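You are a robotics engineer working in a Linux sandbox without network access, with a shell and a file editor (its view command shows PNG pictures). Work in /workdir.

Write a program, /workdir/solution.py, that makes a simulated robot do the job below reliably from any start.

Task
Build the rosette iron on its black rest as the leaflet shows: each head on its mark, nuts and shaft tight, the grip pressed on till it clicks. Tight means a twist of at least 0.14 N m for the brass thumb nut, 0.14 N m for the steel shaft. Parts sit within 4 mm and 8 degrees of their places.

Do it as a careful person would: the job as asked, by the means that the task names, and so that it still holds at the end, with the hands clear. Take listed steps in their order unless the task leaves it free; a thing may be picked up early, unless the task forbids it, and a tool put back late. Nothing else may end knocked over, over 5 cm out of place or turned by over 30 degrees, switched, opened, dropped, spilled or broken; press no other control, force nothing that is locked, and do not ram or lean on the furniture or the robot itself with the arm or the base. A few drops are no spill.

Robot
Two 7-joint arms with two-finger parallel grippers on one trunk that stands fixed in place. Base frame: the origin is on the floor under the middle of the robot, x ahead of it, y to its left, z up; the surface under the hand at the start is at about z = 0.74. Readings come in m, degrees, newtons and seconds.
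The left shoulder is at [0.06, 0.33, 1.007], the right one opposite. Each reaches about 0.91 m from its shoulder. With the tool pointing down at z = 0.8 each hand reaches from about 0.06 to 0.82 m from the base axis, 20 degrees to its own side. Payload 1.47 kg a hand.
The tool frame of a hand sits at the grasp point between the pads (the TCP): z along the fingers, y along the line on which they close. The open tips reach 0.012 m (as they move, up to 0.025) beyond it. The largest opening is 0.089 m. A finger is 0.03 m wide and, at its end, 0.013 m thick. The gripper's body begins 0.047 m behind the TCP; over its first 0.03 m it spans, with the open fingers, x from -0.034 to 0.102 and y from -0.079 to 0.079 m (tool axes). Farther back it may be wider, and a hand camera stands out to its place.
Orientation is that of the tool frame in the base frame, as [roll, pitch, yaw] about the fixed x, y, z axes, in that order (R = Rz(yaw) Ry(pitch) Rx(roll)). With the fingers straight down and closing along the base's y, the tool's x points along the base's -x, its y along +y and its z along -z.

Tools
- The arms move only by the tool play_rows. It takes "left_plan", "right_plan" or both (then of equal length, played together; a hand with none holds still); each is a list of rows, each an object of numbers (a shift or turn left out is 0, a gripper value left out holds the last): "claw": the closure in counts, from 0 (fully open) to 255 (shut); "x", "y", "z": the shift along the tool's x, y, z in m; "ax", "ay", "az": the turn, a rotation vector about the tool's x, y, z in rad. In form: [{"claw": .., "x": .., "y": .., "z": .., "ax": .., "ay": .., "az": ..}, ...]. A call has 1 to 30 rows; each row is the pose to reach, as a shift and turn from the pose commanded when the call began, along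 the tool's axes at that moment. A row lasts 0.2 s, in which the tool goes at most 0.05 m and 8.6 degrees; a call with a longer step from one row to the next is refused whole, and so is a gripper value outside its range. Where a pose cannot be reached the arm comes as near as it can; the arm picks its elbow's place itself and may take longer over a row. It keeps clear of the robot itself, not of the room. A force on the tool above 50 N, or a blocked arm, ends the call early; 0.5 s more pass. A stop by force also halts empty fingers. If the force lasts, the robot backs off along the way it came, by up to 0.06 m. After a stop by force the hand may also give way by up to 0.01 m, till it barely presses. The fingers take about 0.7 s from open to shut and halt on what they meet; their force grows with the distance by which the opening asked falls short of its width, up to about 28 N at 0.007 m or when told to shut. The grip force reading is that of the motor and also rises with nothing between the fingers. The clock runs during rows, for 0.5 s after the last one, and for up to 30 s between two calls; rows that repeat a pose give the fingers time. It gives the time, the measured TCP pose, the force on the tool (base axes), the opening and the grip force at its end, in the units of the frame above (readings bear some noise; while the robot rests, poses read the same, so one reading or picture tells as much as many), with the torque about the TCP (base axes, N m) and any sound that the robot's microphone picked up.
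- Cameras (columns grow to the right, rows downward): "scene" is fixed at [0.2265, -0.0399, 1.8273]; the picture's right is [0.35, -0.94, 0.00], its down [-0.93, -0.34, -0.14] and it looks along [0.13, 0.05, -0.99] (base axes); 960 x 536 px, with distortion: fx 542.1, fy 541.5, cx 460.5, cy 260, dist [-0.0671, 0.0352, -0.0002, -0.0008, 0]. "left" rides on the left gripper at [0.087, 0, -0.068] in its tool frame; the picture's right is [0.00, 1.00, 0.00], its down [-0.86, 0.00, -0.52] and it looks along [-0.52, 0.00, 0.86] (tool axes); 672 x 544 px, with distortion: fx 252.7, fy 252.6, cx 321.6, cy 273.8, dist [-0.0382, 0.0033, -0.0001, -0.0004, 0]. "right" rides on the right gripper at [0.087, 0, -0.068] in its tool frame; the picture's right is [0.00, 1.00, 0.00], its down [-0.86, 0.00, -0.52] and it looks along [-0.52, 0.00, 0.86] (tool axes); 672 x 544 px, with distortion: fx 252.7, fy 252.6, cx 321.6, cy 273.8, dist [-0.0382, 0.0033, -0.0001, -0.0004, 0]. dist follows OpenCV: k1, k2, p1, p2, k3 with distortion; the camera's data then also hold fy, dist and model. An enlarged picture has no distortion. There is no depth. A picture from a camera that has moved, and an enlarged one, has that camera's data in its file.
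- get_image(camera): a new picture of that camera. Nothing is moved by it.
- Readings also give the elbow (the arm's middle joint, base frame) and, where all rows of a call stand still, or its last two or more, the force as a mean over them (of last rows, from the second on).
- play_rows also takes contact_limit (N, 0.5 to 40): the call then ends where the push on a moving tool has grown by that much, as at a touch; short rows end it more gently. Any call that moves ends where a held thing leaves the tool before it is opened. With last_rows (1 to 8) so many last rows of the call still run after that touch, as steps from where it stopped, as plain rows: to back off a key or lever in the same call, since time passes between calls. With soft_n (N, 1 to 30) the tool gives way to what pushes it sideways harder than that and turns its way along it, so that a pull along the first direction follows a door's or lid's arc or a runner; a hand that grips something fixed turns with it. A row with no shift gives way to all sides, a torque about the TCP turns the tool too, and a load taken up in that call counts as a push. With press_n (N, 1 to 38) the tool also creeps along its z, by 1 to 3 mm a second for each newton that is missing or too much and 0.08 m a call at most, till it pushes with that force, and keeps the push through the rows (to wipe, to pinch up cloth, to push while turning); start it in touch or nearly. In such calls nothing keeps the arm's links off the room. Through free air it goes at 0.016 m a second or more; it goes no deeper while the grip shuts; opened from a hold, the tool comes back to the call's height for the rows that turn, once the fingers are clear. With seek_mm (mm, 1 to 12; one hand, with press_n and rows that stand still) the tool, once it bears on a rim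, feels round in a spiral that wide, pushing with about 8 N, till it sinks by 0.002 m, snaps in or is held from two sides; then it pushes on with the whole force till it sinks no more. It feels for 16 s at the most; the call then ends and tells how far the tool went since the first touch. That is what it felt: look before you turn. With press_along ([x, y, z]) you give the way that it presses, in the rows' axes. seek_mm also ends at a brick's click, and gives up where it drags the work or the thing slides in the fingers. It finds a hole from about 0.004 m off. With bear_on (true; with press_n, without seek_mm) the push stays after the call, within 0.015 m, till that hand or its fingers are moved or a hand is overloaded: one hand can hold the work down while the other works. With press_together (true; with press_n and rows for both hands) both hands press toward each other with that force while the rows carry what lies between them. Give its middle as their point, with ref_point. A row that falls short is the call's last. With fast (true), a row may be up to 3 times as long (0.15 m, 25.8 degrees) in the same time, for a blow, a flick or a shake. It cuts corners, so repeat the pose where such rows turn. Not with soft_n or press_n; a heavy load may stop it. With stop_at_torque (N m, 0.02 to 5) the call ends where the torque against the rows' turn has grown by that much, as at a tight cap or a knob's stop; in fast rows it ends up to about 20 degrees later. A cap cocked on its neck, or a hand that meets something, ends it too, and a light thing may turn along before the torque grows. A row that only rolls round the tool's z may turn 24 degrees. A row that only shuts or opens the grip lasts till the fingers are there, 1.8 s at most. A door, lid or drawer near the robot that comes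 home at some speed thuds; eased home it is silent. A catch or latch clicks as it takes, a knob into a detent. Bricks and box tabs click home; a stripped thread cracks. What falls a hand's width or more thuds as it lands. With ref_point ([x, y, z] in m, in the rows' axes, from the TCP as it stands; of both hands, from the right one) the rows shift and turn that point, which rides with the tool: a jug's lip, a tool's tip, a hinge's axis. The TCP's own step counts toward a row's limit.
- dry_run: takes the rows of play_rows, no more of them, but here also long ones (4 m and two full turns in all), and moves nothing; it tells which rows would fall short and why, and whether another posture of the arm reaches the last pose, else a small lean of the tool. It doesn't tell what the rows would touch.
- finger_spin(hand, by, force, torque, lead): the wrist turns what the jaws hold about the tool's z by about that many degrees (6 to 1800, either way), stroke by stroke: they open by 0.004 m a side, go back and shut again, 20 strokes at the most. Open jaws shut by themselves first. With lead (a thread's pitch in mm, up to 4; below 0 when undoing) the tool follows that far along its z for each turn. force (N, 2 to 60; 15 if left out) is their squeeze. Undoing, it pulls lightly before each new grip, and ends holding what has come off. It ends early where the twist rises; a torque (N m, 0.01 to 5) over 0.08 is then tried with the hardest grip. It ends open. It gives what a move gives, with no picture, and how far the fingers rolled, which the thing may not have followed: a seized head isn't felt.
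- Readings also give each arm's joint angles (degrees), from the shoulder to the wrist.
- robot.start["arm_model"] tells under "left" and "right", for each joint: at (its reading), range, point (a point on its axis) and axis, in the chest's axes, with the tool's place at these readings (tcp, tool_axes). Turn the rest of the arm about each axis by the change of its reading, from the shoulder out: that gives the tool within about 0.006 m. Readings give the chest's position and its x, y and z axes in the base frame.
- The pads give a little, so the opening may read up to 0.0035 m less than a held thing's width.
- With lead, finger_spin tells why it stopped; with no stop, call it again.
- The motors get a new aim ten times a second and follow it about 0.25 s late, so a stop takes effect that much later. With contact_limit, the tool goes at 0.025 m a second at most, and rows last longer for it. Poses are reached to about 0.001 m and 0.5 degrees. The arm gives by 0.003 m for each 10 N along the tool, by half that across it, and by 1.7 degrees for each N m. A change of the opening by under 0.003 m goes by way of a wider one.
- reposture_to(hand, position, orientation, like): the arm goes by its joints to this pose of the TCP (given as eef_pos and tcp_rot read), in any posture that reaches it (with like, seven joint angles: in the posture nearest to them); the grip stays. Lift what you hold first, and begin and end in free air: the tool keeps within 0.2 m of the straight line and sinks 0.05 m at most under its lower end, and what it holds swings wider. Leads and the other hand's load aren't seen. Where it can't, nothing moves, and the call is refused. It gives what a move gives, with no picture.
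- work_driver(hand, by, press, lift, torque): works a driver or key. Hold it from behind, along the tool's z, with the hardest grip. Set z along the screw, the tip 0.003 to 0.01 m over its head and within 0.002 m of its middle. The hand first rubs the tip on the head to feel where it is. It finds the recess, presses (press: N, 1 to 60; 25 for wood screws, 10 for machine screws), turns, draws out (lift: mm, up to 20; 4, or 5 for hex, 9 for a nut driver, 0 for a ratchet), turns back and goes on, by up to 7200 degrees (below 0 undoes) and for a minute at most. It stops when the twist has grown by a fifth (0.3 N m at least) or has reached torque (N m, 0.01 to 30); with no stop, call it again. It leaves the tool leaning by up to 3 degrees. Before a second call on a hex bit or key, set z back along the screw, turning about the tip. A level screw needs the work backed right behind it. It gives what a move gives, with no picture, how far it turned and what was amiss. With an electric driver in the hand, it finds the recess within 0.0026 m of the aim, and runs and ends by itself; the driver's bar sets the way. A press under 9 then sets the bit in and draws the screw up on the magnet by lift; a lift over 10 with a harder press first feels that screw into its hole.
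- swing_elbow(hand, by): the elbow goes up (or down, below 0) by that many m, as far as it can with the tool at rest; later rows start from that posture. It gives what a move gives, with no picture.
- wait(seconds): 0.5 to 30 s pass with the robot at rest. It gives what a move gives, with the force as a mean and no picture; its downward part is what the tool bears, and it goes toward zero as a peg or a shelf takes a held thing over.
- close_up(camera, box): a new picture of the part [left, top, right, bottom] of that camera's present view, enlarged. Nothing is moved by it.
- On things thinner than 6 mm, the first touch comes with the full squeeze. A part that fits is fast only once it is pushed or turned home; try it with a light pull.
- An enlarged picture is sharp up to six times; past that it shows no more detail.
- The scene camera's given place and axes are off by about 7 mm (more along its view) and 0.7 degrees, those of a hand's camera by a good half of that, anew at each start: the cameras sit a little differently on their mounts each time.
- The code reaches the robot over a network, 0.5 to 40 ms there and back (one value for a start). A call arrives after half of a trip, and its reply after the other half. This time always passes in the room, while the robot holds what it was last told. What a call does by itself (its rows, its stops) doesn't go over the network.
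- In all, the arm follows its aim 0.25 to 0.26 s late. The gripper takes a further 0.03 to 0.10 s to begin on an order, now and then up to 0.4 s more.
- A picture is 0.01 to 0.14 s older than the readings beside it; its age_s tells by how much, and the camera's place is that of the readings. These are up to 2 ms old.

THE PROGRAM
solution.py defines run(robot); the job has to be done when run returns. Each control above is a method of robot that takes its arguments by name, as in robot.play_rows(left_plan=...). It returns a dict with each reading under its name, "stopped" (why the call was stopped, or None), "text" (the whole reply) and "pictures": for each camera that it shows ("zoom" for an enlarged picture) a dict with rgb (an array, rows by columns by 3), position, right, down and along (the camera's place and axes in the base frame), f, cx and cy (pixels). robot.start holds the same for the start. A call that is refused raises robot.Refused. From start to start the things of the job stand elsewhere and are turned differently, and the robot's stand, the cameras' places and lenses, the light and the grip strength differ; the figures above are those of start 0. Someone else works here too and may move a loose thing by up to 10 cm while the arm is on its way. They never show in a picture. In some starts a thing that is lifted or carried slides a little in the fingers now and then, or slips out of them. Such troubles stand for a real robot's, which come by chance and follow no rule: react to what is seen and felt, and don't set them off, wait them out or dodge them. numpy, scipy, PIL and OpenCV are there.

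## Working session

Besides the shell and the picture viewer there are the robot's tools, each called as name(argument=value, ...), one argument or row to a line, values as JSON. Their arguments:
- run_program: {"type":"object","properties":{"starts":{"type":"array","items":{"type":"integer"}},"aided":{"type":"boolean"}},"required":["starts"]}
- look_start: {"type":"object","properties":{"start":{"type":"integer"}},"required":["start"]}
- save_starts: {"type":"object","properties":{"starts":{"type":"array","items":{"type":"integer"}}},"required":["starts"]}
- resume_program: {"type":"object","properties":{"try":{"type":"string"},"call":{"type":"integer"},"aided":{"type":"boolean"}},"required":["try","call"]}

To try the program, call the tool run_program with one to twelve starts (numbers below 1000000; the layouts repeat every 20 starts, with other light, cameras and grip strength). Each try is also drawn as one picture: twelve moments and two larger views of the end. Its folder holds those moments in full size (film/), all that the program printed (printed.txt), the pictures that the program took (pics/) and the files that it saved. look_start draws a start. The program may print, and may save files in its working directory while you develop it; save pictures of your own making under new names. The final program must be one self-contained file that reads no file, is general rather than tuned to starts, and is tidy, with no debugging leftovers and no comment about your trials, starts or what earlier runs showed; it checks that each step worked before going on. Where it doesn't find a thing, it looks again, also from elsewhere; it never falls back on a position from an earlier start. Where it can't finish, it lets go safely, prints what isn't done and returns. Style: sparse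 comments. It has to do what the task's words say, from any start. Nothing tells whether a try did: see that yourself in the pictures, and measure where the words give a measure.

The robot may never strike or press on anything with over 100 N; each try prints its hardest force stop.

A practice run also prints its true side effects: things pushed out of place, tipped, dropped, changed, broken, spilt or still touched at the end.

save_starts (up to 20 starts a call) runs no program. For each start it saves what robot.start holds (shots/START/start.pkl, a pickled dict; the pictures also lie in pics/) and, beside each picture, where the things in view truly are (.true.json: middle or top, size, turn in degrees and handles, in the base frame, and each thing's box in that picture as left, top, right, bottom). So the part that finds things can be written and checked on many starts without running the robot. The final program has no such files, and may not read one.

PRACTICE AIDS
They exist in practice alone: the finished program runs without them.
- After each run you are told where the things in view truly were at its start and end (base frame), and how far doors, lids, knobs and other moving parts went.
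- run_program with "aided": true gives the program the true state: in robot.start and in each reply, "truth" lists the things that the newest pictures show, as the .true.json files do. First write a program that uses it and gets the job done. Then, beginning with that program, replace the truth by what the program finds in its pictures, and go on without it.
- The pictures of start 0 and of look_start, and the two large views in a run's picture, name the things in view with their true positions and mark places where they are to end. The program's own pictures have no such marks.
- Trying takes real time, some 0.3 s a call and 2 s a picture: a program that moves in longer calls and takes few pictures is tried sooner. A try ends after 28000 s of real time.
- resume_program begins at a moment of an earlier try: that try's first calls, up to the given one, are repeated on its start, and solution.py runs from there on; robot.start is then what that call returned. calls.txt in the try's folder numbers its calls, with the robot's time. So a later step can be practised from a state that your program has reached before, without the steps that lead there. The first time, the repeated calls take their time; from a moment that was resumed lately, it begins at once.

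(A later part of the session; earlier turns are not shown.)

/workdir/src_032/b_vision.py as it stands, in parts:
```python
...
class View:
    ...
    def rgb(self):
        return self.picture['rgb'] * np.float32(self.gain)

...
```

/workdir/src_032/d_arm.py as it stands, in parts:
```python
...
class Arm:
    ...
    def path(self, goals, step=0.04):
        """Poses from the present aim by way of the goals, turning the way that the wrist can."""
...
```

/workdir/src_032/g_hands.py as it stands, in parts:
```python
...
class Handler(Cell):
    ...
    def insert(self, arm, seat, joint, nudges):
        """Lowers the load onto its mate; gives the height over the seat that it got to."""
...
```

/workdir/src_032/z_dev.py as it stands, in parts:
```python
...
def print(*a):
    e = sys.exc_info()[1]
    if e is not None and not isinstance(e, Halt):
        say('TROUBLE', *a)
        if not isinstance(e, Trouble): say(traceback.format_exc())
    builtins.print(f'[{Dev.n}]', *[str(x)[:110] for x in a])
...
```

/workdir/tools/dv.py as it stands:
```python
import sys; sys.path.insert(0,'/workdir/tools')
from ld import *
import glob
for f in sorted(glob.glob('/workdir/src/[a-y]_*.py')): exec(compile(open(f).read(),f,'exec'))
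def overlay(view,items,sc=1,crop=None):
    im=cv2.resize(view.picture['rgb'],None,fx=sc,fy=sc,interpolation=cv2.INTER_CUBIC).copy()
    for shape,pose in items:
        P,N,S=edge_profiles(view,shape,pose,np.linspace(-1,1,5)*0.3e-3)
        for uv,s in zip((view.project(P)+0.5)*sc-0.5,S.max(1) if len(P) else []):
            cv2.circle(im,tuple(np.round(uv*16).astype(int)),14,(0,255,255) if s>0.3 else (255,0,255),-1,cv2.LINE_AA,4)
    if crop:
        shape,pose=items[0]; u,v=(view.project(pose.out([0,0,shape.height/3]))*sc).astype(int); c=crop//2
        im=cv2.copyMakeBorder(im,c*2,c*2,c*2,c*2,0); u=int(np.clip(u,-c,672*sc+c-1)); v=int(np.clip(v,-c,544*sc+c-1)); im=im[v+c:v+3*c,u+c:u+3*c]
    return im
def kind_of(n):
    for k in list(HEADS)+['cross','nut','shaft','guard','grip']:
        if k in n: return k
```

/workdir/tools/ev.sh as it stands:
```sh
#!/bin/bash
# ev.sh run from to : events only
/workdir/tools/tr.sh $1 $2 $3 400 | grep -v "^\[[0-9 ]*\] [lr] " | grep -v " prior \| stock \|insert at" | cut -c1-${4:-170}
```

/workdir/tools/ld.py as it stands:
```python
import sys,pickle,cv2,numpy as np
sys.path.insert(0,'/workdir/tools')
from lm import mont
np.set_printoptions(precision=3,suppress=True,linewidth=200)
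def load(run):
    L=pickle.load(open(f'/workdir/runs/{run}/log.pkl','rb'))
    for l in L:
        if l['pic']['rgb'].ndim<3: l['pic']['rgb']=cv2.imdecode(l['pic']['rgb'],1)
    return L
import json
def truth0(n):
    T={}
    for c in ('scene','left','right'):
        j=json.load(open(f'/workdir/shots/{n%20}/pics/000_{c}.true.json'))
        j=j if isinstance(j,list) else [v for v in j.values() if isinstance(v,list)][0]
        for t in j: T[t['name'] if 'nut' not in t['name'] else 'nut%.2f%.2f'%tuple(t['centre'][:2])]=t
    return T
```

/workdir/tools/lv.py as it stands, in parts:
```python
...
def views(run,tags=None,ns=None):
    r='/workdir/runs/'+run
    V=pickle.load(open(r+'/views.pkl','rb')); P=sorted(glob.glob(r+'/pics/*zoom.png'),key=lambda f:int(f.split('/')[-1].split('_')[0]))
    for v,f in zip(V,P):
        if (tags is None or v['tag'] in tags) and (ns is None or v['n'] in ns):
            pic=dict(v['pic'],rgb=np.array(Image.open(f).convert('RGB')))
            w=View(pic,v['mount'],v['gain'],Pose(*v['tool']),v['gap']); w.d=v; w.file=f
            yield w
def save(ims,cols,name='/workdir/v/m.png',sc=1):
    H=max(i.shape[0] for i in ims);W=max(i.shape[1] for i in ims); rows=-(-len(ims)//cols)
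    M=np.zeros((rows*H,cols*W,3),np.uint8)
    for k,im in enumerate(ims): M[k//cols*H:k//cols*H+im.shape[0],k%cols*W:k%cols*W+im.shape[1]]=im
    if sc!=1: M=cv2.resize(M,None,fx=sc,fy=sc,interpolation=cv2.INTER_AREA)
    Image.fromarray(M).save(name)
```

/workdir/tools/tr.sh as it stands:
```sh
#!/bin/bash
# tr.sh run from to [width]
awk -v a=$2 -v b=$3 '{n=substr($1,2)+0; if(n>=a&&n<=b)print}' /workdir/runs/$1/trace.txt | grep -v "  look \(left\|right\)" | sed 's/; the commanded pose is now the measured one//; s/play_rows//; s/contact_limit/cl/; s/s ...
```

View /workdir/runs/032_start110/film.png

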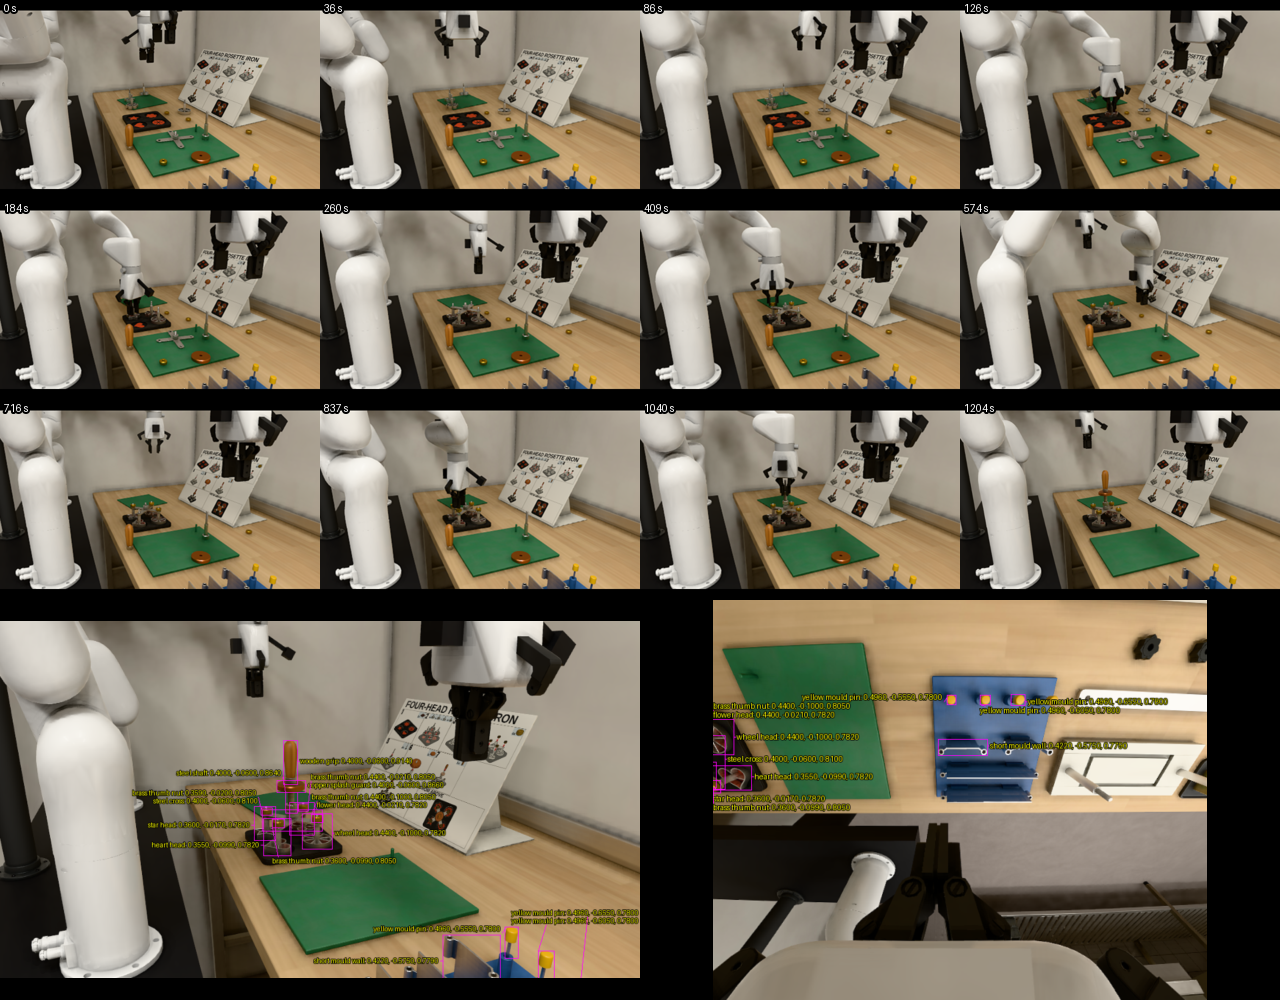

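```bash
cd /workdir && cat tools/lv.py | head -60; tools/tr.sh 032_start110 496 537 220 | grep -v "^\[[0-9 ]*\] [lr] "; tools/ev.sh 032_start110 280 320 190
```

```text
import sys; sys.path.insert(0,'/workdir/tools')
from dv import *
import pickle,glob
from PIL import Image
def views(run,tags=None,ns=None):
    r='/workdir/runs/'+run
    V=pickle.load(open(r+'/views.pkl','rb')); P=sorted(glob.glob(r+'/pics/*zoom.png'),key=lambda f:int(f.split('/')[-1].split('_')[0]))
    for v,f in zip(V,P):
        if (tags is None or v['tag'] in tags) and (ns is None or v['n'] in ns):
            pic=dict(v['pic'],rgb=np.array(Image.open(f).convert('RGB')))
            w=View(pic,v['mount'],v['gain'],Pose(*v['tool']),v['gap']); w.d=v; w.file=f
            yield w
def save(ims,cols,name='/workdir/v/m.png',sc=1):
    H=max(i.shape[0] for i in ims);W=max(i.shape[1] for i in ims); rows=-(-len(ims)//cols)
    M=np.zeros((rows*H,cols*W,3),np.uint8)
    for k,im in enumerate(ims): M[k//cols*H:k//cols*H+im.shape[0],k%cols*W:k%cols*W+im.shape[1]]=im
    if sc!=1: M=cv2.resize(M,None,fx=sc,fy=sc,interpolation=cv2.INTER_AREA)
    Image.fromarray(M).save(name)
[496 926] DONE heart nut cpu 108
[496 926] STEP place shaft
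[498 929] stock None 0 shaft 0.536 -0.293 t0 0.97
[500 932] measure shaft [ 535.5 -292.8 748.6] yaw 2.5 tilt 0.0 score 0.29 
[503 940] picked right shaft [-0.4 0.2 63.2] yaw -30.2 tilt 179.9 lean 0
[506 944] prior [-0.4 0.2 63.2] yaw -30.2 tilt 179.9
[506 944] TROUBLE the shaft on the cross: the shaft does not lie in the fingers as it was taken
[510 950] prior [-0.4 0.2 63.2] yaw -30.2 tilt 179.9
[510 950] hold shaft [-0.4 -0. 63.1] yaw -30.3 tilt 179.6 score 0.69 
[513 960] released shaft [568.1 -69.6 740.5] yaw 57.7 tilt 0.4 lean 0
[514 962] STEP place shaft
[516 964] stock None 0 
[518 966] stock shaft 3 
[518 966] LOST shaft truth [] known []
[520 977] stock shaft 1 
[520 977] LOST shaft truth [] known []
[520 977] TROUBLE the shaft on the cross: the shaft is not where it was
[520 977] STEP place shaft
[522 986] stock shaft 0 
[522 986] LOST shaft truth [] known []
[524 988] stock shaft 0 
[524 988] LOST shaft truth [] known []
[527 992] stock shaft 0 
[527 992] LOST shaft truth [] known []
[529 995] stock shaft 0 
[529 995] LOST shaft truth [] known []
[533 1003] stock shaft 2 
[533 1003] LOST shaft truth [] known []
[535 1012] stock shaft 0 shaft 0.567 -0.070 t0 1.48
[535 1012] LOST shaft truth [] known [([0.567, -0.071, 0.789], 0, np.float64(1.48))]
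[285 531] measure nut [ 340.2 -380.8 740.6] yaw 0.2 tilt 0.0 score 0.00 
[289 540] LOST nut truth [] known [([0.382, -0.318, 0.75], 0, np.float32(1.25))]
[289 540] TROUBLE a nut on the wheel head: the nut is not where it was
[289 540] STEP place wheel nut
[295 547] measure nut [ 381.6 -319.4 748.3] yaw -39.4 tilt 0.0 score 0.31 
[298 558] picked right nut [ 0.5 0. 25.7] yaw -15.0 tilt 179.9 lean 0
[300 561] TROUBLE a nut on the wheel head: the nut does not lie in the fingers as it was taken
[305 573] released nut [563.9 -61.2 740.4] yaw 13.2 tilt 0.2 lean 0
[306 574] STEP place wheel nut
[310 580] measure nut [563.6 -61.3 740.7] yaw -0.6 tilt 0.0 score 0.23 
[313 589] picked right nut [-0.6 0. 27.4] yaw -0.0 tilt 179.9 lean 0
[315 592] hold nut [ 0.4 0.3 27.9] yaw -0.0 tilt 179.1 score 0.78 
[315 592] locate wheel True [440.2 -99.3 748.9] yaw -0.5 tilt 0.0 score 0.48 
[317 599] inserted nut 6.4
[318 600] released nut [440.6 -99.5 805.3] yaw 14.9 tilt 0.3 lean 1
[320 601] sits True nut [ 0.1 -0.1 6.5] yaw -0.2 tilt 0.3 
[320 601] DONE wheel nut cpu 86
[320 601] STEP tighten_nut wheel nut
```

```bash
cd /workdir && cat src/b_vision.py && sed -n 1,262p src/c_find.py
```

```text
# ---------------------------------------------------------------- pictures

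def finger_tip(gap):
    """How far the finger tips reach beyond the TCP at this opening."""
    return np.sqrt(0.05715 ** 2 - (gap / 2 - 0.0076) ** 2) - 0.03195


def inside_hand(points, gap, margin=0.0):
    """Which points, in the tool's axes, lie in the fingers, their links or the gripper's body."""
    x, y, z = np.abs(points[..., 0]) - margin, np.abs(points[..., 1]), points[..., 2] - margin
    back = finger_tip(gap) - z
    outer = gap / 2 + margin + np.where(back < 0.014, 0.009, 0.016) + 1.2 * np.maximum(back - 0.036, 0)
    finger = (back > 0) & (x < 0.016 + 0.006 * (back > 0.036)) & (y > gap / 2 - margin) & (y < outer)
    return finger | ((z < -0.046) & (x < 0.04) & (y < 0.09))


class View:
    def __init__(self, picture, mount=np.zeros(6), gain=1.0, tool=None, gap=0.089):
        self.picture, self.tool, self.gap = picture, tool, gap
        self.f, self.centre = picture['f'], np.array([picture['cx'], picture['cy']])
        self.size = np.array(picture['rgb'].shape[1::-1])
        self.gain = gain
        self.cache = {}
        self.remount(mount)

    def remount(self, mount):
        self.eye = camera_pose(self.picture) * Pose(mount[:3], turn(mount[3:]))

    @property
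    def rgb(self):
        return self.picture['rgb'] * np.float32(self.gain)

    def project(self, points):
        local = self.eye.into(points)
        return local[..., :2] / np.maximum(local[..., 2:], 1e-3) * self.f + self.centre

    def on_plane(self, pixels, z):
        pixels = np.asarray(pixels, float)
        rays = np.concatenate([(pixels - self.centre) / self.f, np.ones(pixels.shape[:-1] + (1,))], -1) @ self.eye.R.T
        return self.eye.p + rays * ((z - self.eye.p[2]) / np.minimum(rays[..., 2:], -0.05))

    def edge_on(self, pose):
        return abs(unit(pose.into(self.eye.p))[2]) < 0.24

    def sees(self, points):
        pixels = self.project(points)
        seen = ((pixels > 3) & (pixels < self.size - 4)).all(-1)
        if self.tool is not None:
            local, eye = self.tool.into(points), self.tool.into(self.eye.p)
            for x in (0.016, 0.008, 0.0, -0.008, -0.016, 0.021, 0.039):
                share = ((x - eye[0]) / np.minimum(local[..., 0] - eye[0], -1e-6))[..., None]
                seen &= (share[..., 0] > 1) | ~inside_hand(eye + share * (local - eye), self.gap, 0.3 * MM)
        return seen

    def sample(self, image, points):
        pixels = self.project(points).astype(np.float32)
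        return cv2.remap(image, pixels[..., 0], pixels[..., 1], cv2.INTER_LINEAR)

    def silhouettes(self, things):
        mask = np.zeros(self.size[::-1], np.uint8)
        for thing in things:
            pixels = np.clip(self.project(thing.pose.out(thing.shape.cloud[::3])), -3000, 3000)
            cv2.fillConvexPoly(mask, cv2.convexHull(np.int32(pixels)), 1)
        return cv2.dilate(mask, disc(11))

    def edge_field(self):
        if 'edges' not in self.cache:
            self.cache['edges'] = edge_field(self.rgb, max(0.8, self.f / 1000))
        return self.cache['edges']


def camera_pose(picture):
    u, _, v = np.linalg.svd(np.c_[picture['right'], picture['down'], picture['along']])
    return Pose(picture['position'], u @ v)


def greyness(rgb):
    return rgb[..., 2] - 0.55 * np.maximum(rgb[..., 0], rgb[..., 1])


def edge_field(rgb, blur):
    """Per pixel: strength and doubled direction of the colour edge, and the way toward bare steel."""
    rgb = cv2.GaussianBlur(rgb, (0, 0), blur)
    gx, gy = (cv2.Sobel(rgb, cv2.CV_32F, k, 1 - k, scale=blur / 8) for k in (1, 0))
    xx, yy, xy = (cv2.transform(a * b, np.ones((1, 3))) for a, b in ((gx, gx), (gy, gy), (gx, gy)))
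    power = xx + yy
    crest = power / (cv2.dilate(power, np.ones((3, 3)), iterations=int(round(blur + 0.3))) + 1e-3)
    scale = crest / (power + 30)
    grey = greyness(rgb)
    return np.dstack([(xx - yy) * scale, 2 * xy * scale] + [cv2.Sobel(grey, cv2.CV_32F, k, 1 - k) for k in (1, 0)])


def edge_profiles(view, shape, pose, offsets):
    """How edge-like the picture is at each offset across each visible edge point of the shape."""
    points, normals, faces = shape.contour(pose.into(view.eye.p))
    points, normals = pose.out(points), normals @ pose.R.T
    seen = view.sees(points)
    points, normals, grey = points[seen], normals[seen], (faces[seen, None] > 0) & (pose.tilt < 45)
    if not len(points):
        return points, normals, np.zeros((0, len(offsets)))
    field = view.sample(view.edge_field(), points[:, None] + offsets[:, None] * normals[:, None])
    nx, ny = unit(normals @ view.eye.R[:, :2]).T[..., None]
    support = np.maximum(field[..., 0] * (nx * nx - ny * ny) + field[..., 1] * 2 * nx * ny, 0) ** 2
    wrong_way = field[..., 2] * nx + field[..., 3] * ny > 0
    return points, normals, support * (1 - 0.85 * grey * wrong_way)


def match(view, shape, pose):
    """The share of the shape's edges that the picture shows."""
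    pixel = np.linalg.norm(pose.p - view.eye.p) / view.f
    support = edge_profiles(view, shape, pose, np.linspace(-1, 1, 5) * max(0.3 * MM, 0.6 * pixel))[2]
    return support.max(1).sum() / max(len(support), 40)


def fit(views, shape, guess, spread, axes=np.eye(3), start=None, blurs=(1.6, 1.0, 0.6, 0.35, 0.22)):
    """Pulls the shape onto the edges; spread is the doubt about guess, in mm and degrees along axes."""
    frame = np.kron(np.eye(2), axes)
    prior = frame @ np.diag((np.array(spread) * np.repeat([MM, DEG], 3)) ** -2.0) @ frame.T
    pose = start or guess
    for blur in np.array(blurs) * MM:
        offsets = np.linspace(-3.5, 3.5, 29) * blur
        points, normals, support = map(np.vstack, zip(*(edge_profiles(v, shape, pose, offsets) for v in views)))
        slopes = np.c_[normals, np.cross(points - pose.p, normals)]
        drift = np.r_[pose.p - guess.p, turn_of(pose.R @ guess.R.T)]
        step = np.zeros(6)
        for _ in range(8):
            pull = support * np.exp(-0.5 * ((offsets - (slopes @ step)[:, None]) / blur) ** 2)
            total = pull.sum(1)
            weighted = slopes.T * (total / (total + 0.5) / (2 * blur) ** 2)
            target = pull @ offsets / np.maximum(total, 1e-9)
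            step = np.linalg.solve(weighted @ slopes + prior, weighted @ target - prior @ drift)
        pose = Pose(pose.p + step[:3], turn(step[3:]) @ pose.R)
    scores = [match(view, shape, pose) for view in views]
    return pose, min(np.average(scores, weights=[view.f for view in views]), 1.5 * min(scores))


def best_fit(views, shape, starts, spread, axes=np.eye(3), keep=3):
    rough = [fit(views, shape, s, spread, axes, s, (1.2, 0.7, 0.45)) + (s,) for s in starts]
    rough.sort(key=lambda r: -r[1])
    fine = [fit(views, shape, s, spread, axes, pose, (0.5, 0.35, 0.22, 0.22)) for pose, _, s in rough[:keep]]
    return max(fine, key=lambda r: r[1])


def lattice(axes, *reaches, step=MM):
    """Shifts along the columns of axes, each up to its reach in mm."""
    ticks = [np.arange(-round(r * MM / step), round(r * MM / step) + 1) * step for r in reaches]
    return np.stack(np.meshgrid(*ticks), -1).reshape(-1, 3) @ axes.T


def scan(views, shape, poses, shifts, count=3, blur=0.5):
    """The few shifted poses whose edges are best seen."""
    scores = np.zeros((len(poses), len(shifts)))
    for view in views:
        sigma = blur * MM * view.f / np.linalg.norm(poses[0].p - view.eye.p)
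        field = cv2.GaussianBlur(view.edge_field()[..., :2], (0, 0), sigma)
        lens = np.array([[view.f, 0, view.centre[0]], [0, view.f, view.centre[1]], [0, 0, 1]]) @ view.eye.R.T
        moves = np.float32(lens @ shifts.T)[:, :, None]
        for row, pose in zip(scores, poses):
            points, normals, _ = shape.contour(pose.into(view.eye.p))
            points, normals = pose.out(points), normals @ pose.R.T
            seen = view.sees(points)
            if seen.any():
                nx, ny = unit(normals[seen] @ view.eye.R[:, :2]).T
                u, v, w = moves + np.float32(lens @ (points[seen] - view.eye.p).T)[:, None]
                found = cv2.remap(field, u / w, v / w, cv2.INTER_NEAREST).reshape(len(shifts), -1)
                row += found @ np.float32(np.c_[nx * nx - ny * ny, 2 * nx * ny]).ravel() / max(seen.sum(), 40)
    picked = []
    for _ in range(count):
        i, j = np.unravel_index(scores.argmax(), scores.shape)
        picked.append(Pose(poses[i].p + shifts[j], poses[i].R))
        scores[i, np.linalg.norm(shifts - shifts[j], axis=1) < 4.4 * blur * MM] = -9
    return picked


# ---------------------------------------------------------------- finding things

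class Grid:
    """A level raster over the bench; rows run along y, columns along x."""

    def __init__(self, low, high, step):
        self.low, self.step = np.array(low[:2], float), step
        self.shape = tuple(np.maximum(np.ceil((np.array(high[:2]) - self.low) / step), 1).astype(int)[::-1])

    def points(self, z):
        rows, columns = np.indices(self.shape)
        return np.dstack([self.place(np.dstack([columns, rows])), np.full(self.shape, z)])

    def place(self, cells):
        return self.low + np.asarray(cells) * self.step

    def cell(self, places):
        return (np.asarray(places)[..., :2] - self.low) / self.step

    def read(self, image, places):
        cells = np.clip(np.round(self.cell(places)).astype(int), 0, np.array(self.shape[::-1]) - 1)
        return image[cells[..., 1], cells[..., 0]]

    def draw(self, view, z):
        """The view as seen from straight above at height z, and where it is valid."""
        points = self.points(z)
        seen = cv2.resize(view.sees(points[1::3, 1::3]).astype(np.uint8), self.shape[::-1])
        return view.sample(view.rgb, points), cv2.erode(seen, np.ones((5, 5))) > 0


def footprint(view, low, high, step):
    corners = view.on_plane(np.array([[0, 0], [0, 1], [1, 0], [1, 1]]) * view.size, BENCH)[:, :2]
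    low, high = np.maximum(corners.min(0), low), np.minimum(corners.max(0), high)
    return Grid(low, np.maximum(high, low + 0.15), step)


def disc(size):
    return cv2.getStructuringElement(cv2.MORPH_ELLIPSE, (int(size) | 1,) * 2)


def tidy(mask, opening, closing):
    mask = cv2.morphologyEx(mask.astype(np.uint8), cv2.MORPH_OPEN, disc(opening))
    return cv2.morphologyEx(mask, cv2.MORPH_CLOSE, disc(closing))


def blobs(mask, grid):
    """(centre, area in mm², outline) of each patch."""
    found = []
    for line in cv2.findContours(mask, cv2.RETR_EXTERNAL, cv2.CHAIN_APPROX_NONE)[0]:
        m = cv2.moments(line)
        if m['m00'] > 4:
            centre = grid.place([m['m10'] / m['m00'], m['m01'] / m['m00']])
            found.append((centre, m['m00'] * (grid.step / MM) ** 2, grid.place(line[:, 0])))
    return found


def wood_balance(rgb):
    """Channel gains that give the bench its usual tone."""
    r, g, b = rgb[::3, ::3].reshape(-1, 3).T + 1.0
    wood = (r > 60) & (r < 250) & (g < 0.96 * r) & (g > 0.68 * r) & (b < 0.83 * g) & (b > 0.48 * g)
    if wood.mean() < 0.03:
        return np.ones(3)
    return np.array([1, 0.82 / np.median(g[wood] / r[wood]), 0.56 / np.median(b[wood] / r[wood])])


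def colours(rgb):
    hue, sat, val = cv2.split(cv2.cvtColor(cv2.GaussianBlur(rgb, (0, 0), 0.7), cv2.COLOR_RGB2HSV))
    wood = (hue > 30) & (hue < 41) & (sat > 0.22) & (sat < 0.68) & (val > 45)
    unclipped = wood & (val < 250)
    usual = np.median(val[wood]) if wood.mean() > 0.05 else 190
    hue = wrap(hue + 35.5 - (np.median(hue[unclipped]) if unclipped.mean() > 0.05 else 35.5))
    gleam = (sat > np.where(val > 1.15 * usual, 0.18, 0.3)) & (val > 190)
    gleam &= hue > np.where(val > 1.35 * usual, 38.3, 40.5)
    glare = (sat > 0.17) & (val > 170) & (hue < 17 + val / 17.5)
    return {
        'wood': wood,
        'burnt': (val > 246) & (hue > 36) & (hue < 85) & (sat > 0.05) & (sat < 0.46),
        'green': (hue > 105) & (hue < 175) & (sat > 0.12) & (val > 25),
        'blue': (hue < -120) & (hue > -165) & (sat > 0.3) & (val > 35),
        'white': (sat < np.where((hue > 105) & (hue < 175), 0.1, 0.21)) & (val > 75),
        'red': (np.abs(hue - 5) < 14) & (sat > 0.5) & (val > 60),
        'brass': (hue < 62) & (((hue > 40.5) & (sat > 0.72) & (val > 55)) | gleam),
        'orange': (hue > 8) & (((hue < 21 + 18 * sat) & (sat > 0.5) & (val > 45)) | glare),
    }


def find_rest(view):
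    """The rest's pose, from four red marks on the corners of a square, or None."""
    z = POCKETS
    grid = footprint(view, [0.1, -0.6], [0.9, 0.6], 1.5 * MM)
    rgb, seen = grid.draw(view, z)
    marks = np.array([c for c, area, _ in blobs(tidy(colours(rgb)['red'] & seen, 1, 5), grid) if 450 < area < 2400])
    for a in marks:
        for b in marks:
            middle, half = (a + b) / 2, (a - b) / 2
            others = middle + np.outer([1, -1], [-half[1], half[0]])
            if abs(np.hypot(*half) - 56.6 * MM) < 4 * MM and distances(marks, others).min(0).max() < 7 * MM:
                yaw = np.arctan2(half[1], half[0]) / DEG + 45
                starts = [upright([*middle, z], yaw + quarter) for quarter in (0, 90, 180, 270)]
                pose, score = best_fit([view], MARKS, starts, (5, 5, 8, 1, 1, 2), keep=1)
                return upright([*view.on_plane(view.project(pose.p), z)], pose.yaw) if score > 0.45 else None
    return None


def calibrate(views):
    """The camera's true seat on the hand and the rest's pose, from views of the marks at several turns."""
    corners = np.array([seat.p for seat in SEATS.values()])
    sightings = []
    for view in views:
        rest = find_rest(view)
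        if rest is not None:
            pose = fit([view], MARKS, rest, (9, 9, 9, 2, 2, 3))[0]
            sightings.append((view, view.project(pose.out(corners)), rest))
    if len(sightings) < 4:
        raise Trouble('the marks were not seen well enough to set the camera')

    def errors(x):
        found, places = [], upright(x[6:9], x[9]).out(corners)
        for view, pixels, _ in sightings:
            view.remount(x[:6])
            found.append((view.on_plane(pixels, x[8]) - places)[:, :2].ravel() / (0.1 * MM))
        return np.concatenate(found + [x[:3] / (8 * MM), x[3:6] / DEG, [(x[8] - POCKETS) / (0.1 * MM)]])

    rest = sightings[0][2]
    x = least_squares(errors, np.r_[np.zeros(6), rest.p, rest.yaw], x_scale=[MM] * 9 + [1]).x
    x = least_squares(errors, x, x_scale=[MM] * 9 + [1], loss='soft_l1', f_scale=2).x
    return x[:6], upright(x[6:9], x[9]), np.sqrt(np.mean(errors(x)[:-7] ** 2)) * 0.1 * MM


class Search:
    """Looks for loose parts in one view."""

    # colour, (height, radius) of the discs that show it, least share
    DISCS = {'nut': ('brass', [(8, 10)], 0.22), 'guard': ('orange', [(9, 26)], 0.6),
             'grip': ('orange', [(20, 9), (42, 12), (66, 13), (78, 9)], 0.45),
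             'shaft': ('glint', [(17, 12), (59, 7), (105, 4)], 0.07)}

    def __init__(self, view, bench):
        self.view, self.grid = view, footprint(view, bench.low, bench.high, 2 * MM)
        self.tones = {name: mask.astype(np.float32) for name, mask in colours(view.rgb).items()}
        width = max(5, 9 * MM * view.f / (view.eye.p[2] - BENCH))
        self.share_out_burnt(0.8 * width)
        glint = cv2.morphologyEx(greyness(view.rgb), cv2.MORPH_TOPHAT, np.ones((int(width),) * 2))
        self.tones['glint'] = np.clip(glint / 25 - 0.4, 0, 1)
        marks = view.silhouettes([Thing(kind, bench.rest * seat) for kind, seat in SEATS.items()])
        self.tones['orange'] *= 1 - self.tones['red'] * marks
        self.seen = view.sees(self.grid.points(BENCH + 4 * MM))
        self.on_rest = bench.on_rest(self.grid.points(0))
        self.ground = self.tone('wood', 0) + self.tone('green', 0) > 0.5
        self.paper = np.zeros(self.grid.shape, np.uint8)
        behind = self.grid.points(0)[..., 0] > bench.rest.p[0] + 0.09
        white = tidy(tidy((self.tone('white', 0) > 0.5) & behind, 1, 3), 19, 31)
        for line in cv2.findContours(white, cv2.RETR_EXTERNAL, cv2.CHAIN_APPROX_SIMPLE)[0]:
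            if cv2.contourArea(line) * self.grid.step ** 2 > 0.06 ** 2:
                cv2.fillConvexPoly(self.paper, cv2.convexHull(line), 1)
        self.open = self.seen & (cv2.dilate(self.paper, disc(7)) == 0)
        self.spectra = {}

    def share_out_burnt(self, width):
        """Overexposed, wood and brass look alike: wide areas are wood, narrow ones may be brass."""
        tones = self.tones
        wide = tones['burnt'] * cv2.dilate(tidy(tones['burnt'] + tones['wood'] > 0, width, 1), disc(3))
        tones['wood'] = np.maximum(tones['wood'], wide)
        tones['brass'] = np.maximum(tones['brass'], 0.6 * tones['burnt']) * (1 - wide)
        tones['white'] *= 1 - wide

    def tone(self, name, z):
        return self.view.sample(self.tones[name], self.grid.points(BENCH + 4 * MM + z))

    def hide(self, tone, things):
        solid = [thing for thing in things if tone == 'glint' or not thing.shape.period]
        self.tones[tone] *= 1 - self.view.silhouettes(solid)

    def peaks(self, score, least, radius, count, apart=12 * MM):
        rows, columns = np.nonzero((score >= cv2.dilate(score, disc(9))) & (score > least) & self.open)
        found = []
        for k in np.argsort(-score[rows, columns]):
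            place = self.grid.place([columns[k], rows[k]])
            ring = circle(radius + 10 * MM, place)
            seen = self.grid.read(self.seen, ring)
            if seen.mean() > 0.4 and self.grid.read(self.ground, ring)[seen].mean() > 0.25:
                if all(np.hypot(*(place - other)) > apart for other, _ in found):
                    found.append((place, (rows[k], columns[k])))
            if len(found) == count:
                break
        return found

    def spectrum(self, z):
        if z not in self.spectra:
            fine = Grid(self.grid.low, self.grid.place(self.grid.shape[::-1]), MM)
            rgb, seen = fine.draw(self.view, BENCH + 5 * MM + z)
            field = cv2.GaussianBlur(edge_field(rgb, 0.7)[..., :2] * seen[..., None], (0, 0), 1.1)[::2, ::2]
            size = [cv2.getOptimalDFTSize(n + 34) for n in self.grid.shape]
            self.spectra[z] = cv2.dft(np.pad(field, [(0, a - b) for a, b in zip(size + [2], field.shape)]))
        return self.spectra[z]

    def by_outline(self, kind, count):
        shape = SHAPES[kind]
        edges = shape.edges[shape.edges[:, 2] == shape.edges[0, 2]]
        spectrum = self.spectrum(edges[0, 2])
        yaws = np.arange(0, shape.period, 3 if kind == 'cross' else 6)
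        maps = []
        for yaw in yaws:
            spots = upright([0, 0, 0], yaw).out(edges[:, :3])[:, :2] / self.grid.step
            doubled = -polar(1, 2 * (np.arctan2(edges[:, 4], edges[:, 3]) + yaw * DEG)) / len(edges)
            pattern = np.zeros_like(spectrum)
            for corner in np.ndindex(2, 2):
                cells = np.floor(spots).astype(int) + corner
                np.add.at(pattern, (cells[:, 1], cells[:, 0]), doubled * (1 - np.abs(spots - cells)).prod(1)[:, None])
            likeness = cv2.idft(cv2.mulSpectrums(spectrum, cv2.dft(pattern), 0, conjB=True), flags=cv2.DFT_SCALE)
            maps.append(likeness[:self.grid.shape[0], :self.grid.shape[1], 0])
        which = np.argmax(maps, 0)
        return [upright([*place, BENCH + 5 * MM], yaws[which[cell]])
                for place, cell in self.peaks(np.max(maps, 0), 0.12, shape.reach, count)]

    def by_colour(self, kind, count):
        tone, discs, least = self.DISCS[kind]
        shares = []
        for z, r in discs:
            layer = self.tone(tone, z * MM)
            shares.append(cv2.filter2D(layer, -1, disc(r) / disc(r).sum()))
        share = np.maximum(np.prod(shares, 0), 0) ** (1 / len(discs))
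        return [upright([*place, BENCH + 4 * MM]) for place, _ in self.peaks(share, least, SHAPES[kind].reach, count)]

    def tangles(self, known, count):
        """Places with edges in all directions that no known thing accounts for."""
        field = self.view.edge_field()[..., :2] * (1 - self.view.silhouettes(known))[..., None]
        field = field * (np.linalg.norm(field, axis=2, keepdims=True) > 0.3)
        sigma = 8 * MM * self.view.f / (self.view.eye.p[2] - BENCH)
        smooth = cv2.GaussianBlur(np.dstack([field, np.linalg.norm(field, axis=2)]), (0, 0), sigma)
        self.tones['tangle'] = smooth[..., 2] - np.linalg.norm(smooth[..., :2], axis=2)
        return [place for place, _ in self.peaks(self.tone('tangle', 12 * MM), 0.03, 0.04, count, 0.035)]

    def patches(self, tone, known, count):
        """Places of this colour that no known thing accounts for."""
        self.hide(tone, known)
        share = cv2.GaussianBlur(self.tone(tone, 10 * MM), (0, 0), 7)
        return [place for place, _ in self.peaks(share, 0.03 if tone == 'glint' else 0.25, 0.04, count, 0.035)]

    def share(self, tone, thing):
        """How much of the thing's middle part shows this colour."""
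        axis = np.linspace(0.3, 0.8, 4)[:, None, None] * thing.shape.height * UP
        spots = thing.pose.out(axis) + lattice(np.eye(3), 3, 3, 0, step=MM) * thing.shape.profile[:, 1].max() / (5 * MM)
        return self.view.sample(self.tones[tone], spots).mean()

    def belief(self, thing):
        """Above 1 where such a part is taken to lie."""
        belief = match(self.view, thing.shape, thing.pose) / PARTS[thing.kind].least
        if thing.kind == 'nut':
            brass = self.share('brass', thing)
            belief = min(max(belief, brass / 0.27), brass / 0.1, belief / 0.45, 2.0)
            belief *= self.share('orange', thing) < 0.35
        if thing.kind in ('grip', 'guard'):
            belief = min(belief, self.share('orange', thing) / 0.3)
        if thing.kind == 'shaft' and thing.pose.tilt > 30:
            belief = min(belief, self.share('glint', thing) / 0.06)
        return belief * (self.share('blue', thing) < 0.3)

    def guesses(self, kind, count):
        return self.by_colour(kind, count) if kind in self.DISCS else self.by_outline(kind, count)
```

```bash
cd /workdir && timeout 200 python3 - <<'E'
import sys; sys.path.insert(0,'tools')
from lv import *
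ims=[]
for w in views('032_start110',None,[300,310,500,506,516,548]):
    print(w.d['n'],w.d['hand'],w.d['tag'],w.f); ims.append(w.picture['rgb'])
save(ims,3,sc=0.7)
E
```

```text
300 right present 757.8
310 right examine 1510.0
500 right examine 1009.8
506 right present 378.6
516 right look_over 497.2
548 left present 371.7
```

View /workdir/v/m.png

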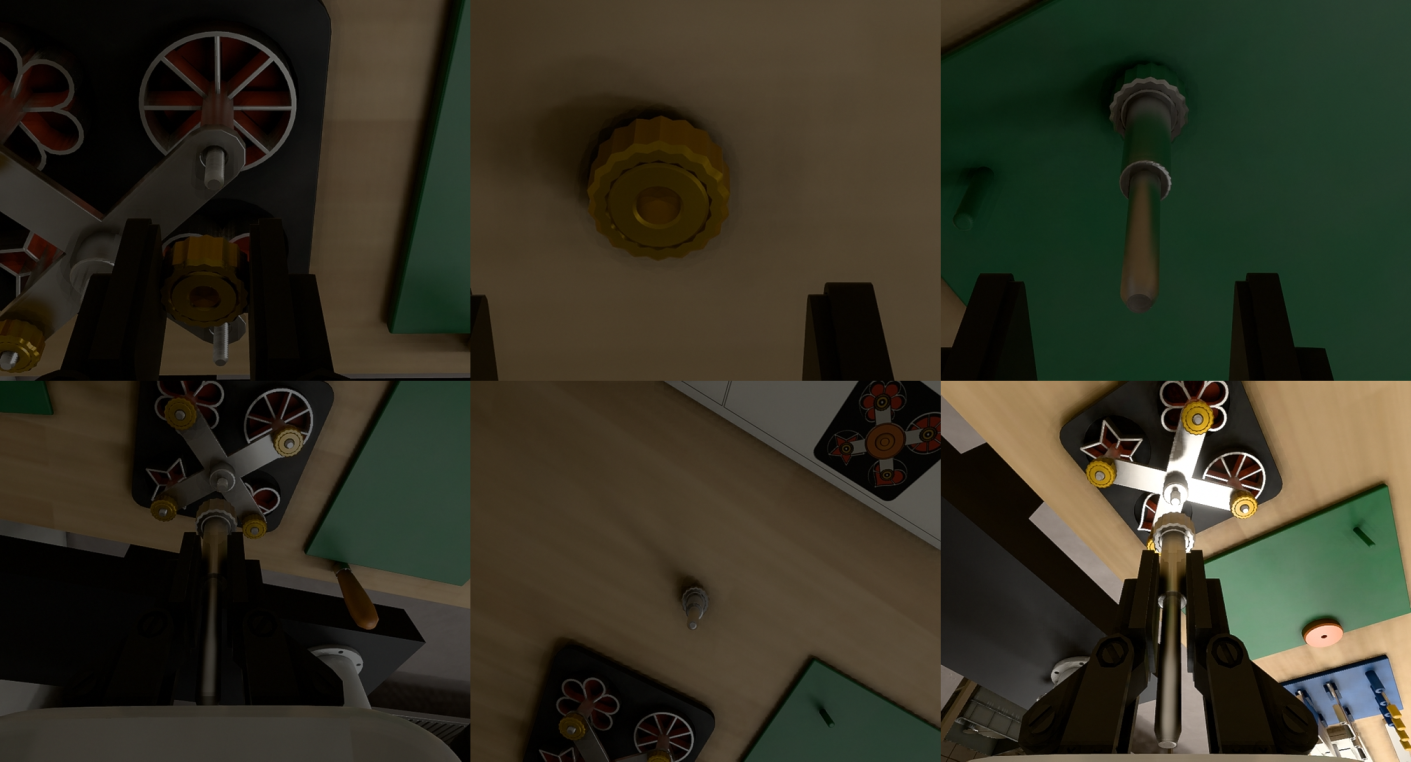

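```bash
cd /workdir && ls runs/032_start110/pics | head -8; cat tools/t_det3.py; cat tools/dv.py; timeout 500 python3 - <<'E'
import sys; sys.path.insert(0,'tools')
from lv import *
def woodval(rgb):
    r, g, b = rgb[::3, ::3].reshape(-1, 3).T + 1.0
    wood = (r > 30) & (g < 0.96 * r) & (g > 0.68 * r) & (b < 0.83 * g) & (b > 0.48 * g)
    return np.median(r[wood]) if wood.mean()>0.03 else np.nan
for run in sorted(glob.glob('runs/03[02]_*')):
    run=run.split('/')[1]; D={'left':[],'right':[]}
    for w in views(run,['look_over']): D[w.d['hand']].append(woodval(w.picture['rgb']))
    S={h:[woodval(np.array(Image.open(f).convert('RGB'))) for f in sorted(glob.glob(f'runs/{run}/pics/000_{h}.png'))] for h in D}
    print(run,*[f"{h} start {np.round(S[h])} {np.nanpercentile(D[h],[0,50,100]).round()}" for h in D])
E
```

```text
000_left.json
000_left.png
000_right.json
000_right.png
000_scene.json
000_scene.png
006_zoom.json
006_zoom.png
import sys; sys.path.insert(0,'/workdir/tools')
from lv import *
O=sum((pickle.load(open(f'/tmp/det{p}.pkl','rb')) for p in (0,1)),[]); ims=[]
for k in PARTS:
    h=sorted(o[2] for o in O if o[:2]==(k,'hit'))
    if h: print(k,'hits',len(h),'low',h[:4],'median',h[len(h)//2],'| miss',sum(o[:2]==(k,'miss') for o in O),'| false',sorted(o[2] for o in O if o[:2]==(k,'false'))[::-1][:10],sum(o[:2]==(k,'false') for o in O))
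for o in O:
    if o[1]!='hit':
        u=np.clip(o[5],0,[671,543]).astype(int); im=np.pad(np.array(Image.open(o[6]).convert('RGB')),((70,70),(70,70),(0,0)))[u[1]:u[1]+140,u[0]:u[0]+140].copy()
        cv2.putText(im,f'{o[0]} {o[1]} {o[2]}',(2,12),0,0.42,(255,0,255),1); cv2.putText(im,f'{o[3][1:3]}_{o[3][9:]} {o[4]}',(2,134),0,0.42,(255,0,255),1); ims.append((o[0],o[1],im))
ims.sort(key=lambda x:x[:2]); print(len(ims))
if ims: save([i[2] for i in ims[::max(1,-(-len(ims)//80))]],10)
import sys; sys.path.insert(0,'/workdir/tools')
from ld import *
import glob
for f in sorted(glob.glob('/workdir/src/[a-y]_*.py')): exec(compile(open(f).read(),f,'exec'))
def overlay(view,items,sc=1,crop=None):
    im=cv2.resize(view.picture['rgb'],None,fx=sc,fy=sc,interpolation=cv2.INTER_CUBIC).copy()
    for shape,pose in items:
        P,N,S=edge_profiles(view,shape,pose,np.linspace(-1,1,5)*0.3e-3)
        for uv,s in zip((view.project(P)+0.5)*sc-0.5,S.max(1) if len(P) else []):
            cv2.circle(im,tuple(np.round(uv*16).astype(int)),14,(0,255,255) if s>0.3 else (255,0,255),-1,cv2.LINE_AA,4)
    if crop:
        shape,pose=items[0]; u,v=(view.project(pose.out([0,0,shape.height/3]))*sc).astype(int); c=crop//2
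        im=cv2.copyMakeBorder(im,c*2,c*2,c*2,c*2,0); u=int(np.clip(u,-c,672*sc+c-1)); v=int(np.clip(v,-c,544*sc+c-1)); im=im[v+c:v+3*c,u+c:u+3*c]
    return im
def kind_of(n):
    for k in list(HEADS)+['cross','nut','shaft','guard','grip']:
        if k in n: return k
030_start100 left start [141.] [155. 168. 176.] right start [150.] [171. 196. 225.]
030_start101 left start [147.] [166. 182. 195.] right start [147.] [153. 192. 211.]
030_start102 left start [129.] [140. 163. 169.] right start [138.] [162. 172. 196.]
030_start81 left start [145.] [161. 188. 204.] right start [150.] [162. 206. 234.]
030_start92 left start [158.] [184. 198. 230.] right start [232.] [141. 255. 256.]
030_start93 left start [131.] [141. 151. 153.] right start [144.] [163. 195. 213.]
030_start94 left start [186.] [174. 224. 237.] right start [195.] [202. 240. 256.]
030_start95 left start [129.] [142. 159. 173.] right start [158.] [180. 202. 237.]
030_start96 left start [164.] [171. 193. 199.] right start [183.] [209. 232. 250.]
030_start97 left start [153.] [142. 188. 213.] right start [178.] [193. 219. 243.]
030_start98 left start [115.] [120. 135. 146.] right start [137.] [145. 162. 212.]
030_start99 left start [181.] [190. 215. 228.] right start [179.] [193. 228. 245.]
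032_start103 left start [148.] [165. 184. 204.] right start [162.] [177. 207. 238.]
032_start104 left start [121.] [127. 134. 141.] right start [151.] [180. 207. 227.]
032_start105 left start [171.] [189. 202. 223.] right start [155.] [184. 212. 234.]
032_start106 left start [154.] [168. 177. 187.] right start [164.] [167. 211. 232.]
032_start107 left start [131.] [140. 150. 177.] right start [123.] [148. 176. 189.]
032_start108 left start [160.] [170. 185. 201.] right start [182.] [187. 209. 251.]
032_start109 left start [133.] [134. 148. 160.] right start [147.] [161. 179. 211.]
032_start110 left start [160.] [151. 165. 177.] right start [65.] [ 67.  82. 102.]
032_start111 left start [126.] [137. 146. 155.] right start [171.] [187. 202. 240.]
032_start113 left start [146.] [153. 162. 172.] right start [163.] [187. 209. 245.]
032_start118 left start [168.] [176. 189. 206.] right start [181.] [201. 216. 242.]
032_start122 left start [120.] [126. 134. 150.] right start [164.] [179. 206. 234.]
```

```bash
cd /workdir && timeout 500 python3 - <<'E'
import sys; sys.path.insert(0,'tools')
from lv import *
def woodval(rgb,lo):
    r, g, b = rgb[::3, ::3].reshape(-1, 3).T + 1.0
    wood = (r > lo) & (r<250) & (g < 0.96 * r) & (g > 0.68 * r) & (b < 0.83 * g) & (b > 0.48 * g)
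    return (int(np.median(r[wood])) if wood.mean()>0.01 else -1), round(wood.mean(),2)
D={}
for f in sorted(glob.glob('runs/*/pics/000_[lr]*.png')+glob.glob('shots/*/pics/*_[lr]*t.png')):
    s=f.split('/')[1].split('start')[-1]; h=f.split('_')[-1][0]
    if (s,h) not in D:
        im=np.array(Image.open(f).convert('RGB')); D[s,h]=(woodval(im,60),woodval(im,25),f)
L=sorted(D.items(),key=lambda kv:kv[1][1][0])
print(len(L))
for kv in L[:14]+L[-8:]: print(kv)
print(np.percentile([v[0][0]-v[1][0] for v in D.values()],[0,50,90,100]), min(v[1][1] for v in D.values()))
E
cat tools/t_det2.py
```

```text
152
(('110', 'r'), ((75, np.float64(0.21)), (65, np.float64(0.33)), 'runs/032_start110/pics/000_right.png'))
(('7', 'r'), ((119, np.float64(0.21)), (111, np.float64(0.26)), 'shots/7/pics/000_right.png'))
(('98', 'l'), ((115, np.float64(0.34)), (115, np.float64(0.35)), 'runs/030_start98/pics/000_left.png'))
(('87', 'l'), ((120, np.float64(0.27)), (117, np.float64(0.31)), 'runs/029_start87/pics/000_left.png'))
(('64', 'l'), ((121, np.float64(0.27)), (119, np.float64(0.3)), 'runs/025_start64/pics/000_left.png'))
(('18', 'r'), ((124, np.float64(0.41)), (119, np.float64(0.45)), 'shots/18/pics/000_right.png'))
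(('91', 'l'), ((120, np.float64(0.4)), (120, np.float64(0.41)), 'runs/029_start91/pics/000_left.png'))
(('104', 'l'), ((125, np.float64(0.33)), (120, np.float64(0.38)), 'runs/032_start104/pics/000_left.png'))
(('122', 'l'), ((122, np.float64(0.35)), (120, np.float64(0.38)), 'runs/032_start122/pics/000_left.png'))
(('107', 'r'), ((129, np.float64(0.29)), (122, np.float64(0.34)), 'runs/032_start107/pics/000_right.png'))
(('7', 'l'), ((127, np.float64(0.26)), (122, np.float64(0.3)), 'shots/7/pics/000_left.png'))
(('79', 'l'), ((126, np.float64(0.34)), (124, np.float64(0.36)), 'runs/027_start79/pics/000_left.png'))
(('6', 'l'), ((129, np.float64(0.33)), (124, np.float64(0.38)), 'shots/6/pics/000_left.png'))
(('111', 'l'), ((126, np.float64(0.38)), (125, np.float64(0.4)), 'runs/032_start111/pics/000_left.png'))
(('118', 'r'), ((182, np.float64(0.29)), (181, np.float64(0.31)), 'runs/032_start118/pics/000_right.png'))
(('68', 'r'), ((190, np.float64(0.35)), (182, np.float64(0.39)), 'runs/024_start68/pics/000_right.png'))
(('82', 'l'), ((185, np.float64(0.47)), (183, np.float64(0.49)), 'runs/029_start82/pics/000_left.png'))
(('2', 'l'), ((192, np.float64(0.27)), (188, np.float64(0.3)), 'shots/2/pics/000_left.png'))
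(('71', 'r'), ((196, np.float64(0.29)), (190, np.float64(0.32)), 'runs/022_start71/pics/000_right.png'))
(('2', 'r'), ((194, np.float64(0.29)), (190, np.float64(0.31)), 'shots/2/pics/000_right.png'))
(('76', 'r'), ((206, np.float64(0.21)), (193, np.float64(0.26)), 'runs/022_start76/pics/000_right.png'))
(('92', 'r'), ((223, np.float64(0.2)), (215, np.float64(0.24)), 'runs/029_start92/pics/000_right.png'))
[ 0.  3.  6. 15.] 0.24
import sys; sys.path.insert(0,'/workdir/tools')
from ja import *
import os
cv2.setNumThreads(1)
part=int(sys.argv[1]); kinds=sys.argv[2].split(',') if sys.argv[2]!='all' else list(PARTS); pat=sys.argv[3] if len(sys.argv)>3 else '01[478]'
runs=[os.path.basename(r) for r in sorted(glob.glob(f'/workdir/runs/{pat}_*')) if os.path.exists(r+'/views.pkl')][part::2]
out=[]
for run in runs:
    V=pickle.load(open(f'/workdir/runs/{run}/views.pkl','rb')); rest=Pose(*[v for v in V if v['rest']][-1]['rest'])
    for w in list(views(run,['look_over'],[v['n'] for v in V if v['tag']=='look_over'][:16])):
        c=Cell.__new__(Cell); c.bench=Bench(rest); c.take_stock(w); L=c.bench.loose
        for k in kinds:
            c.bench.loose=[t for t in L if t.kind==k]
            T=[t for t in w.d['truth'] if kind_of(t['name'])==k]
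            for t in c.bench.loose:
                d=min([np.linalg.norm(t.middle[:2]-x['centre'][:2]) for x in T],default=1)
                out.append((k,'hit' if d<0.012 else 'false',round(float(t.score),2),run,w.d['n'],w.project(t.middle),w.file))
            for x in T:
                th=Thing(k,Pose(np.array(x['centre'])-UP*SHAPES[k].height/2))
                if w.sees(th.bounds(8*MM)).all() and not c.bench.on_rest(th.middle) and x['centre'][2]<0.802 and not any(np.linalg.norm(t.middle[:2]-x['centre'][:2])<0.012 for t in c.bench.loose):
                    out.append((k,'miss',x['tilt'],run,w.d['n'],w.project(th.middle),w.file))
pickle.dump(out,open(f'/tmp/det{part}.pkl','wb'))
```

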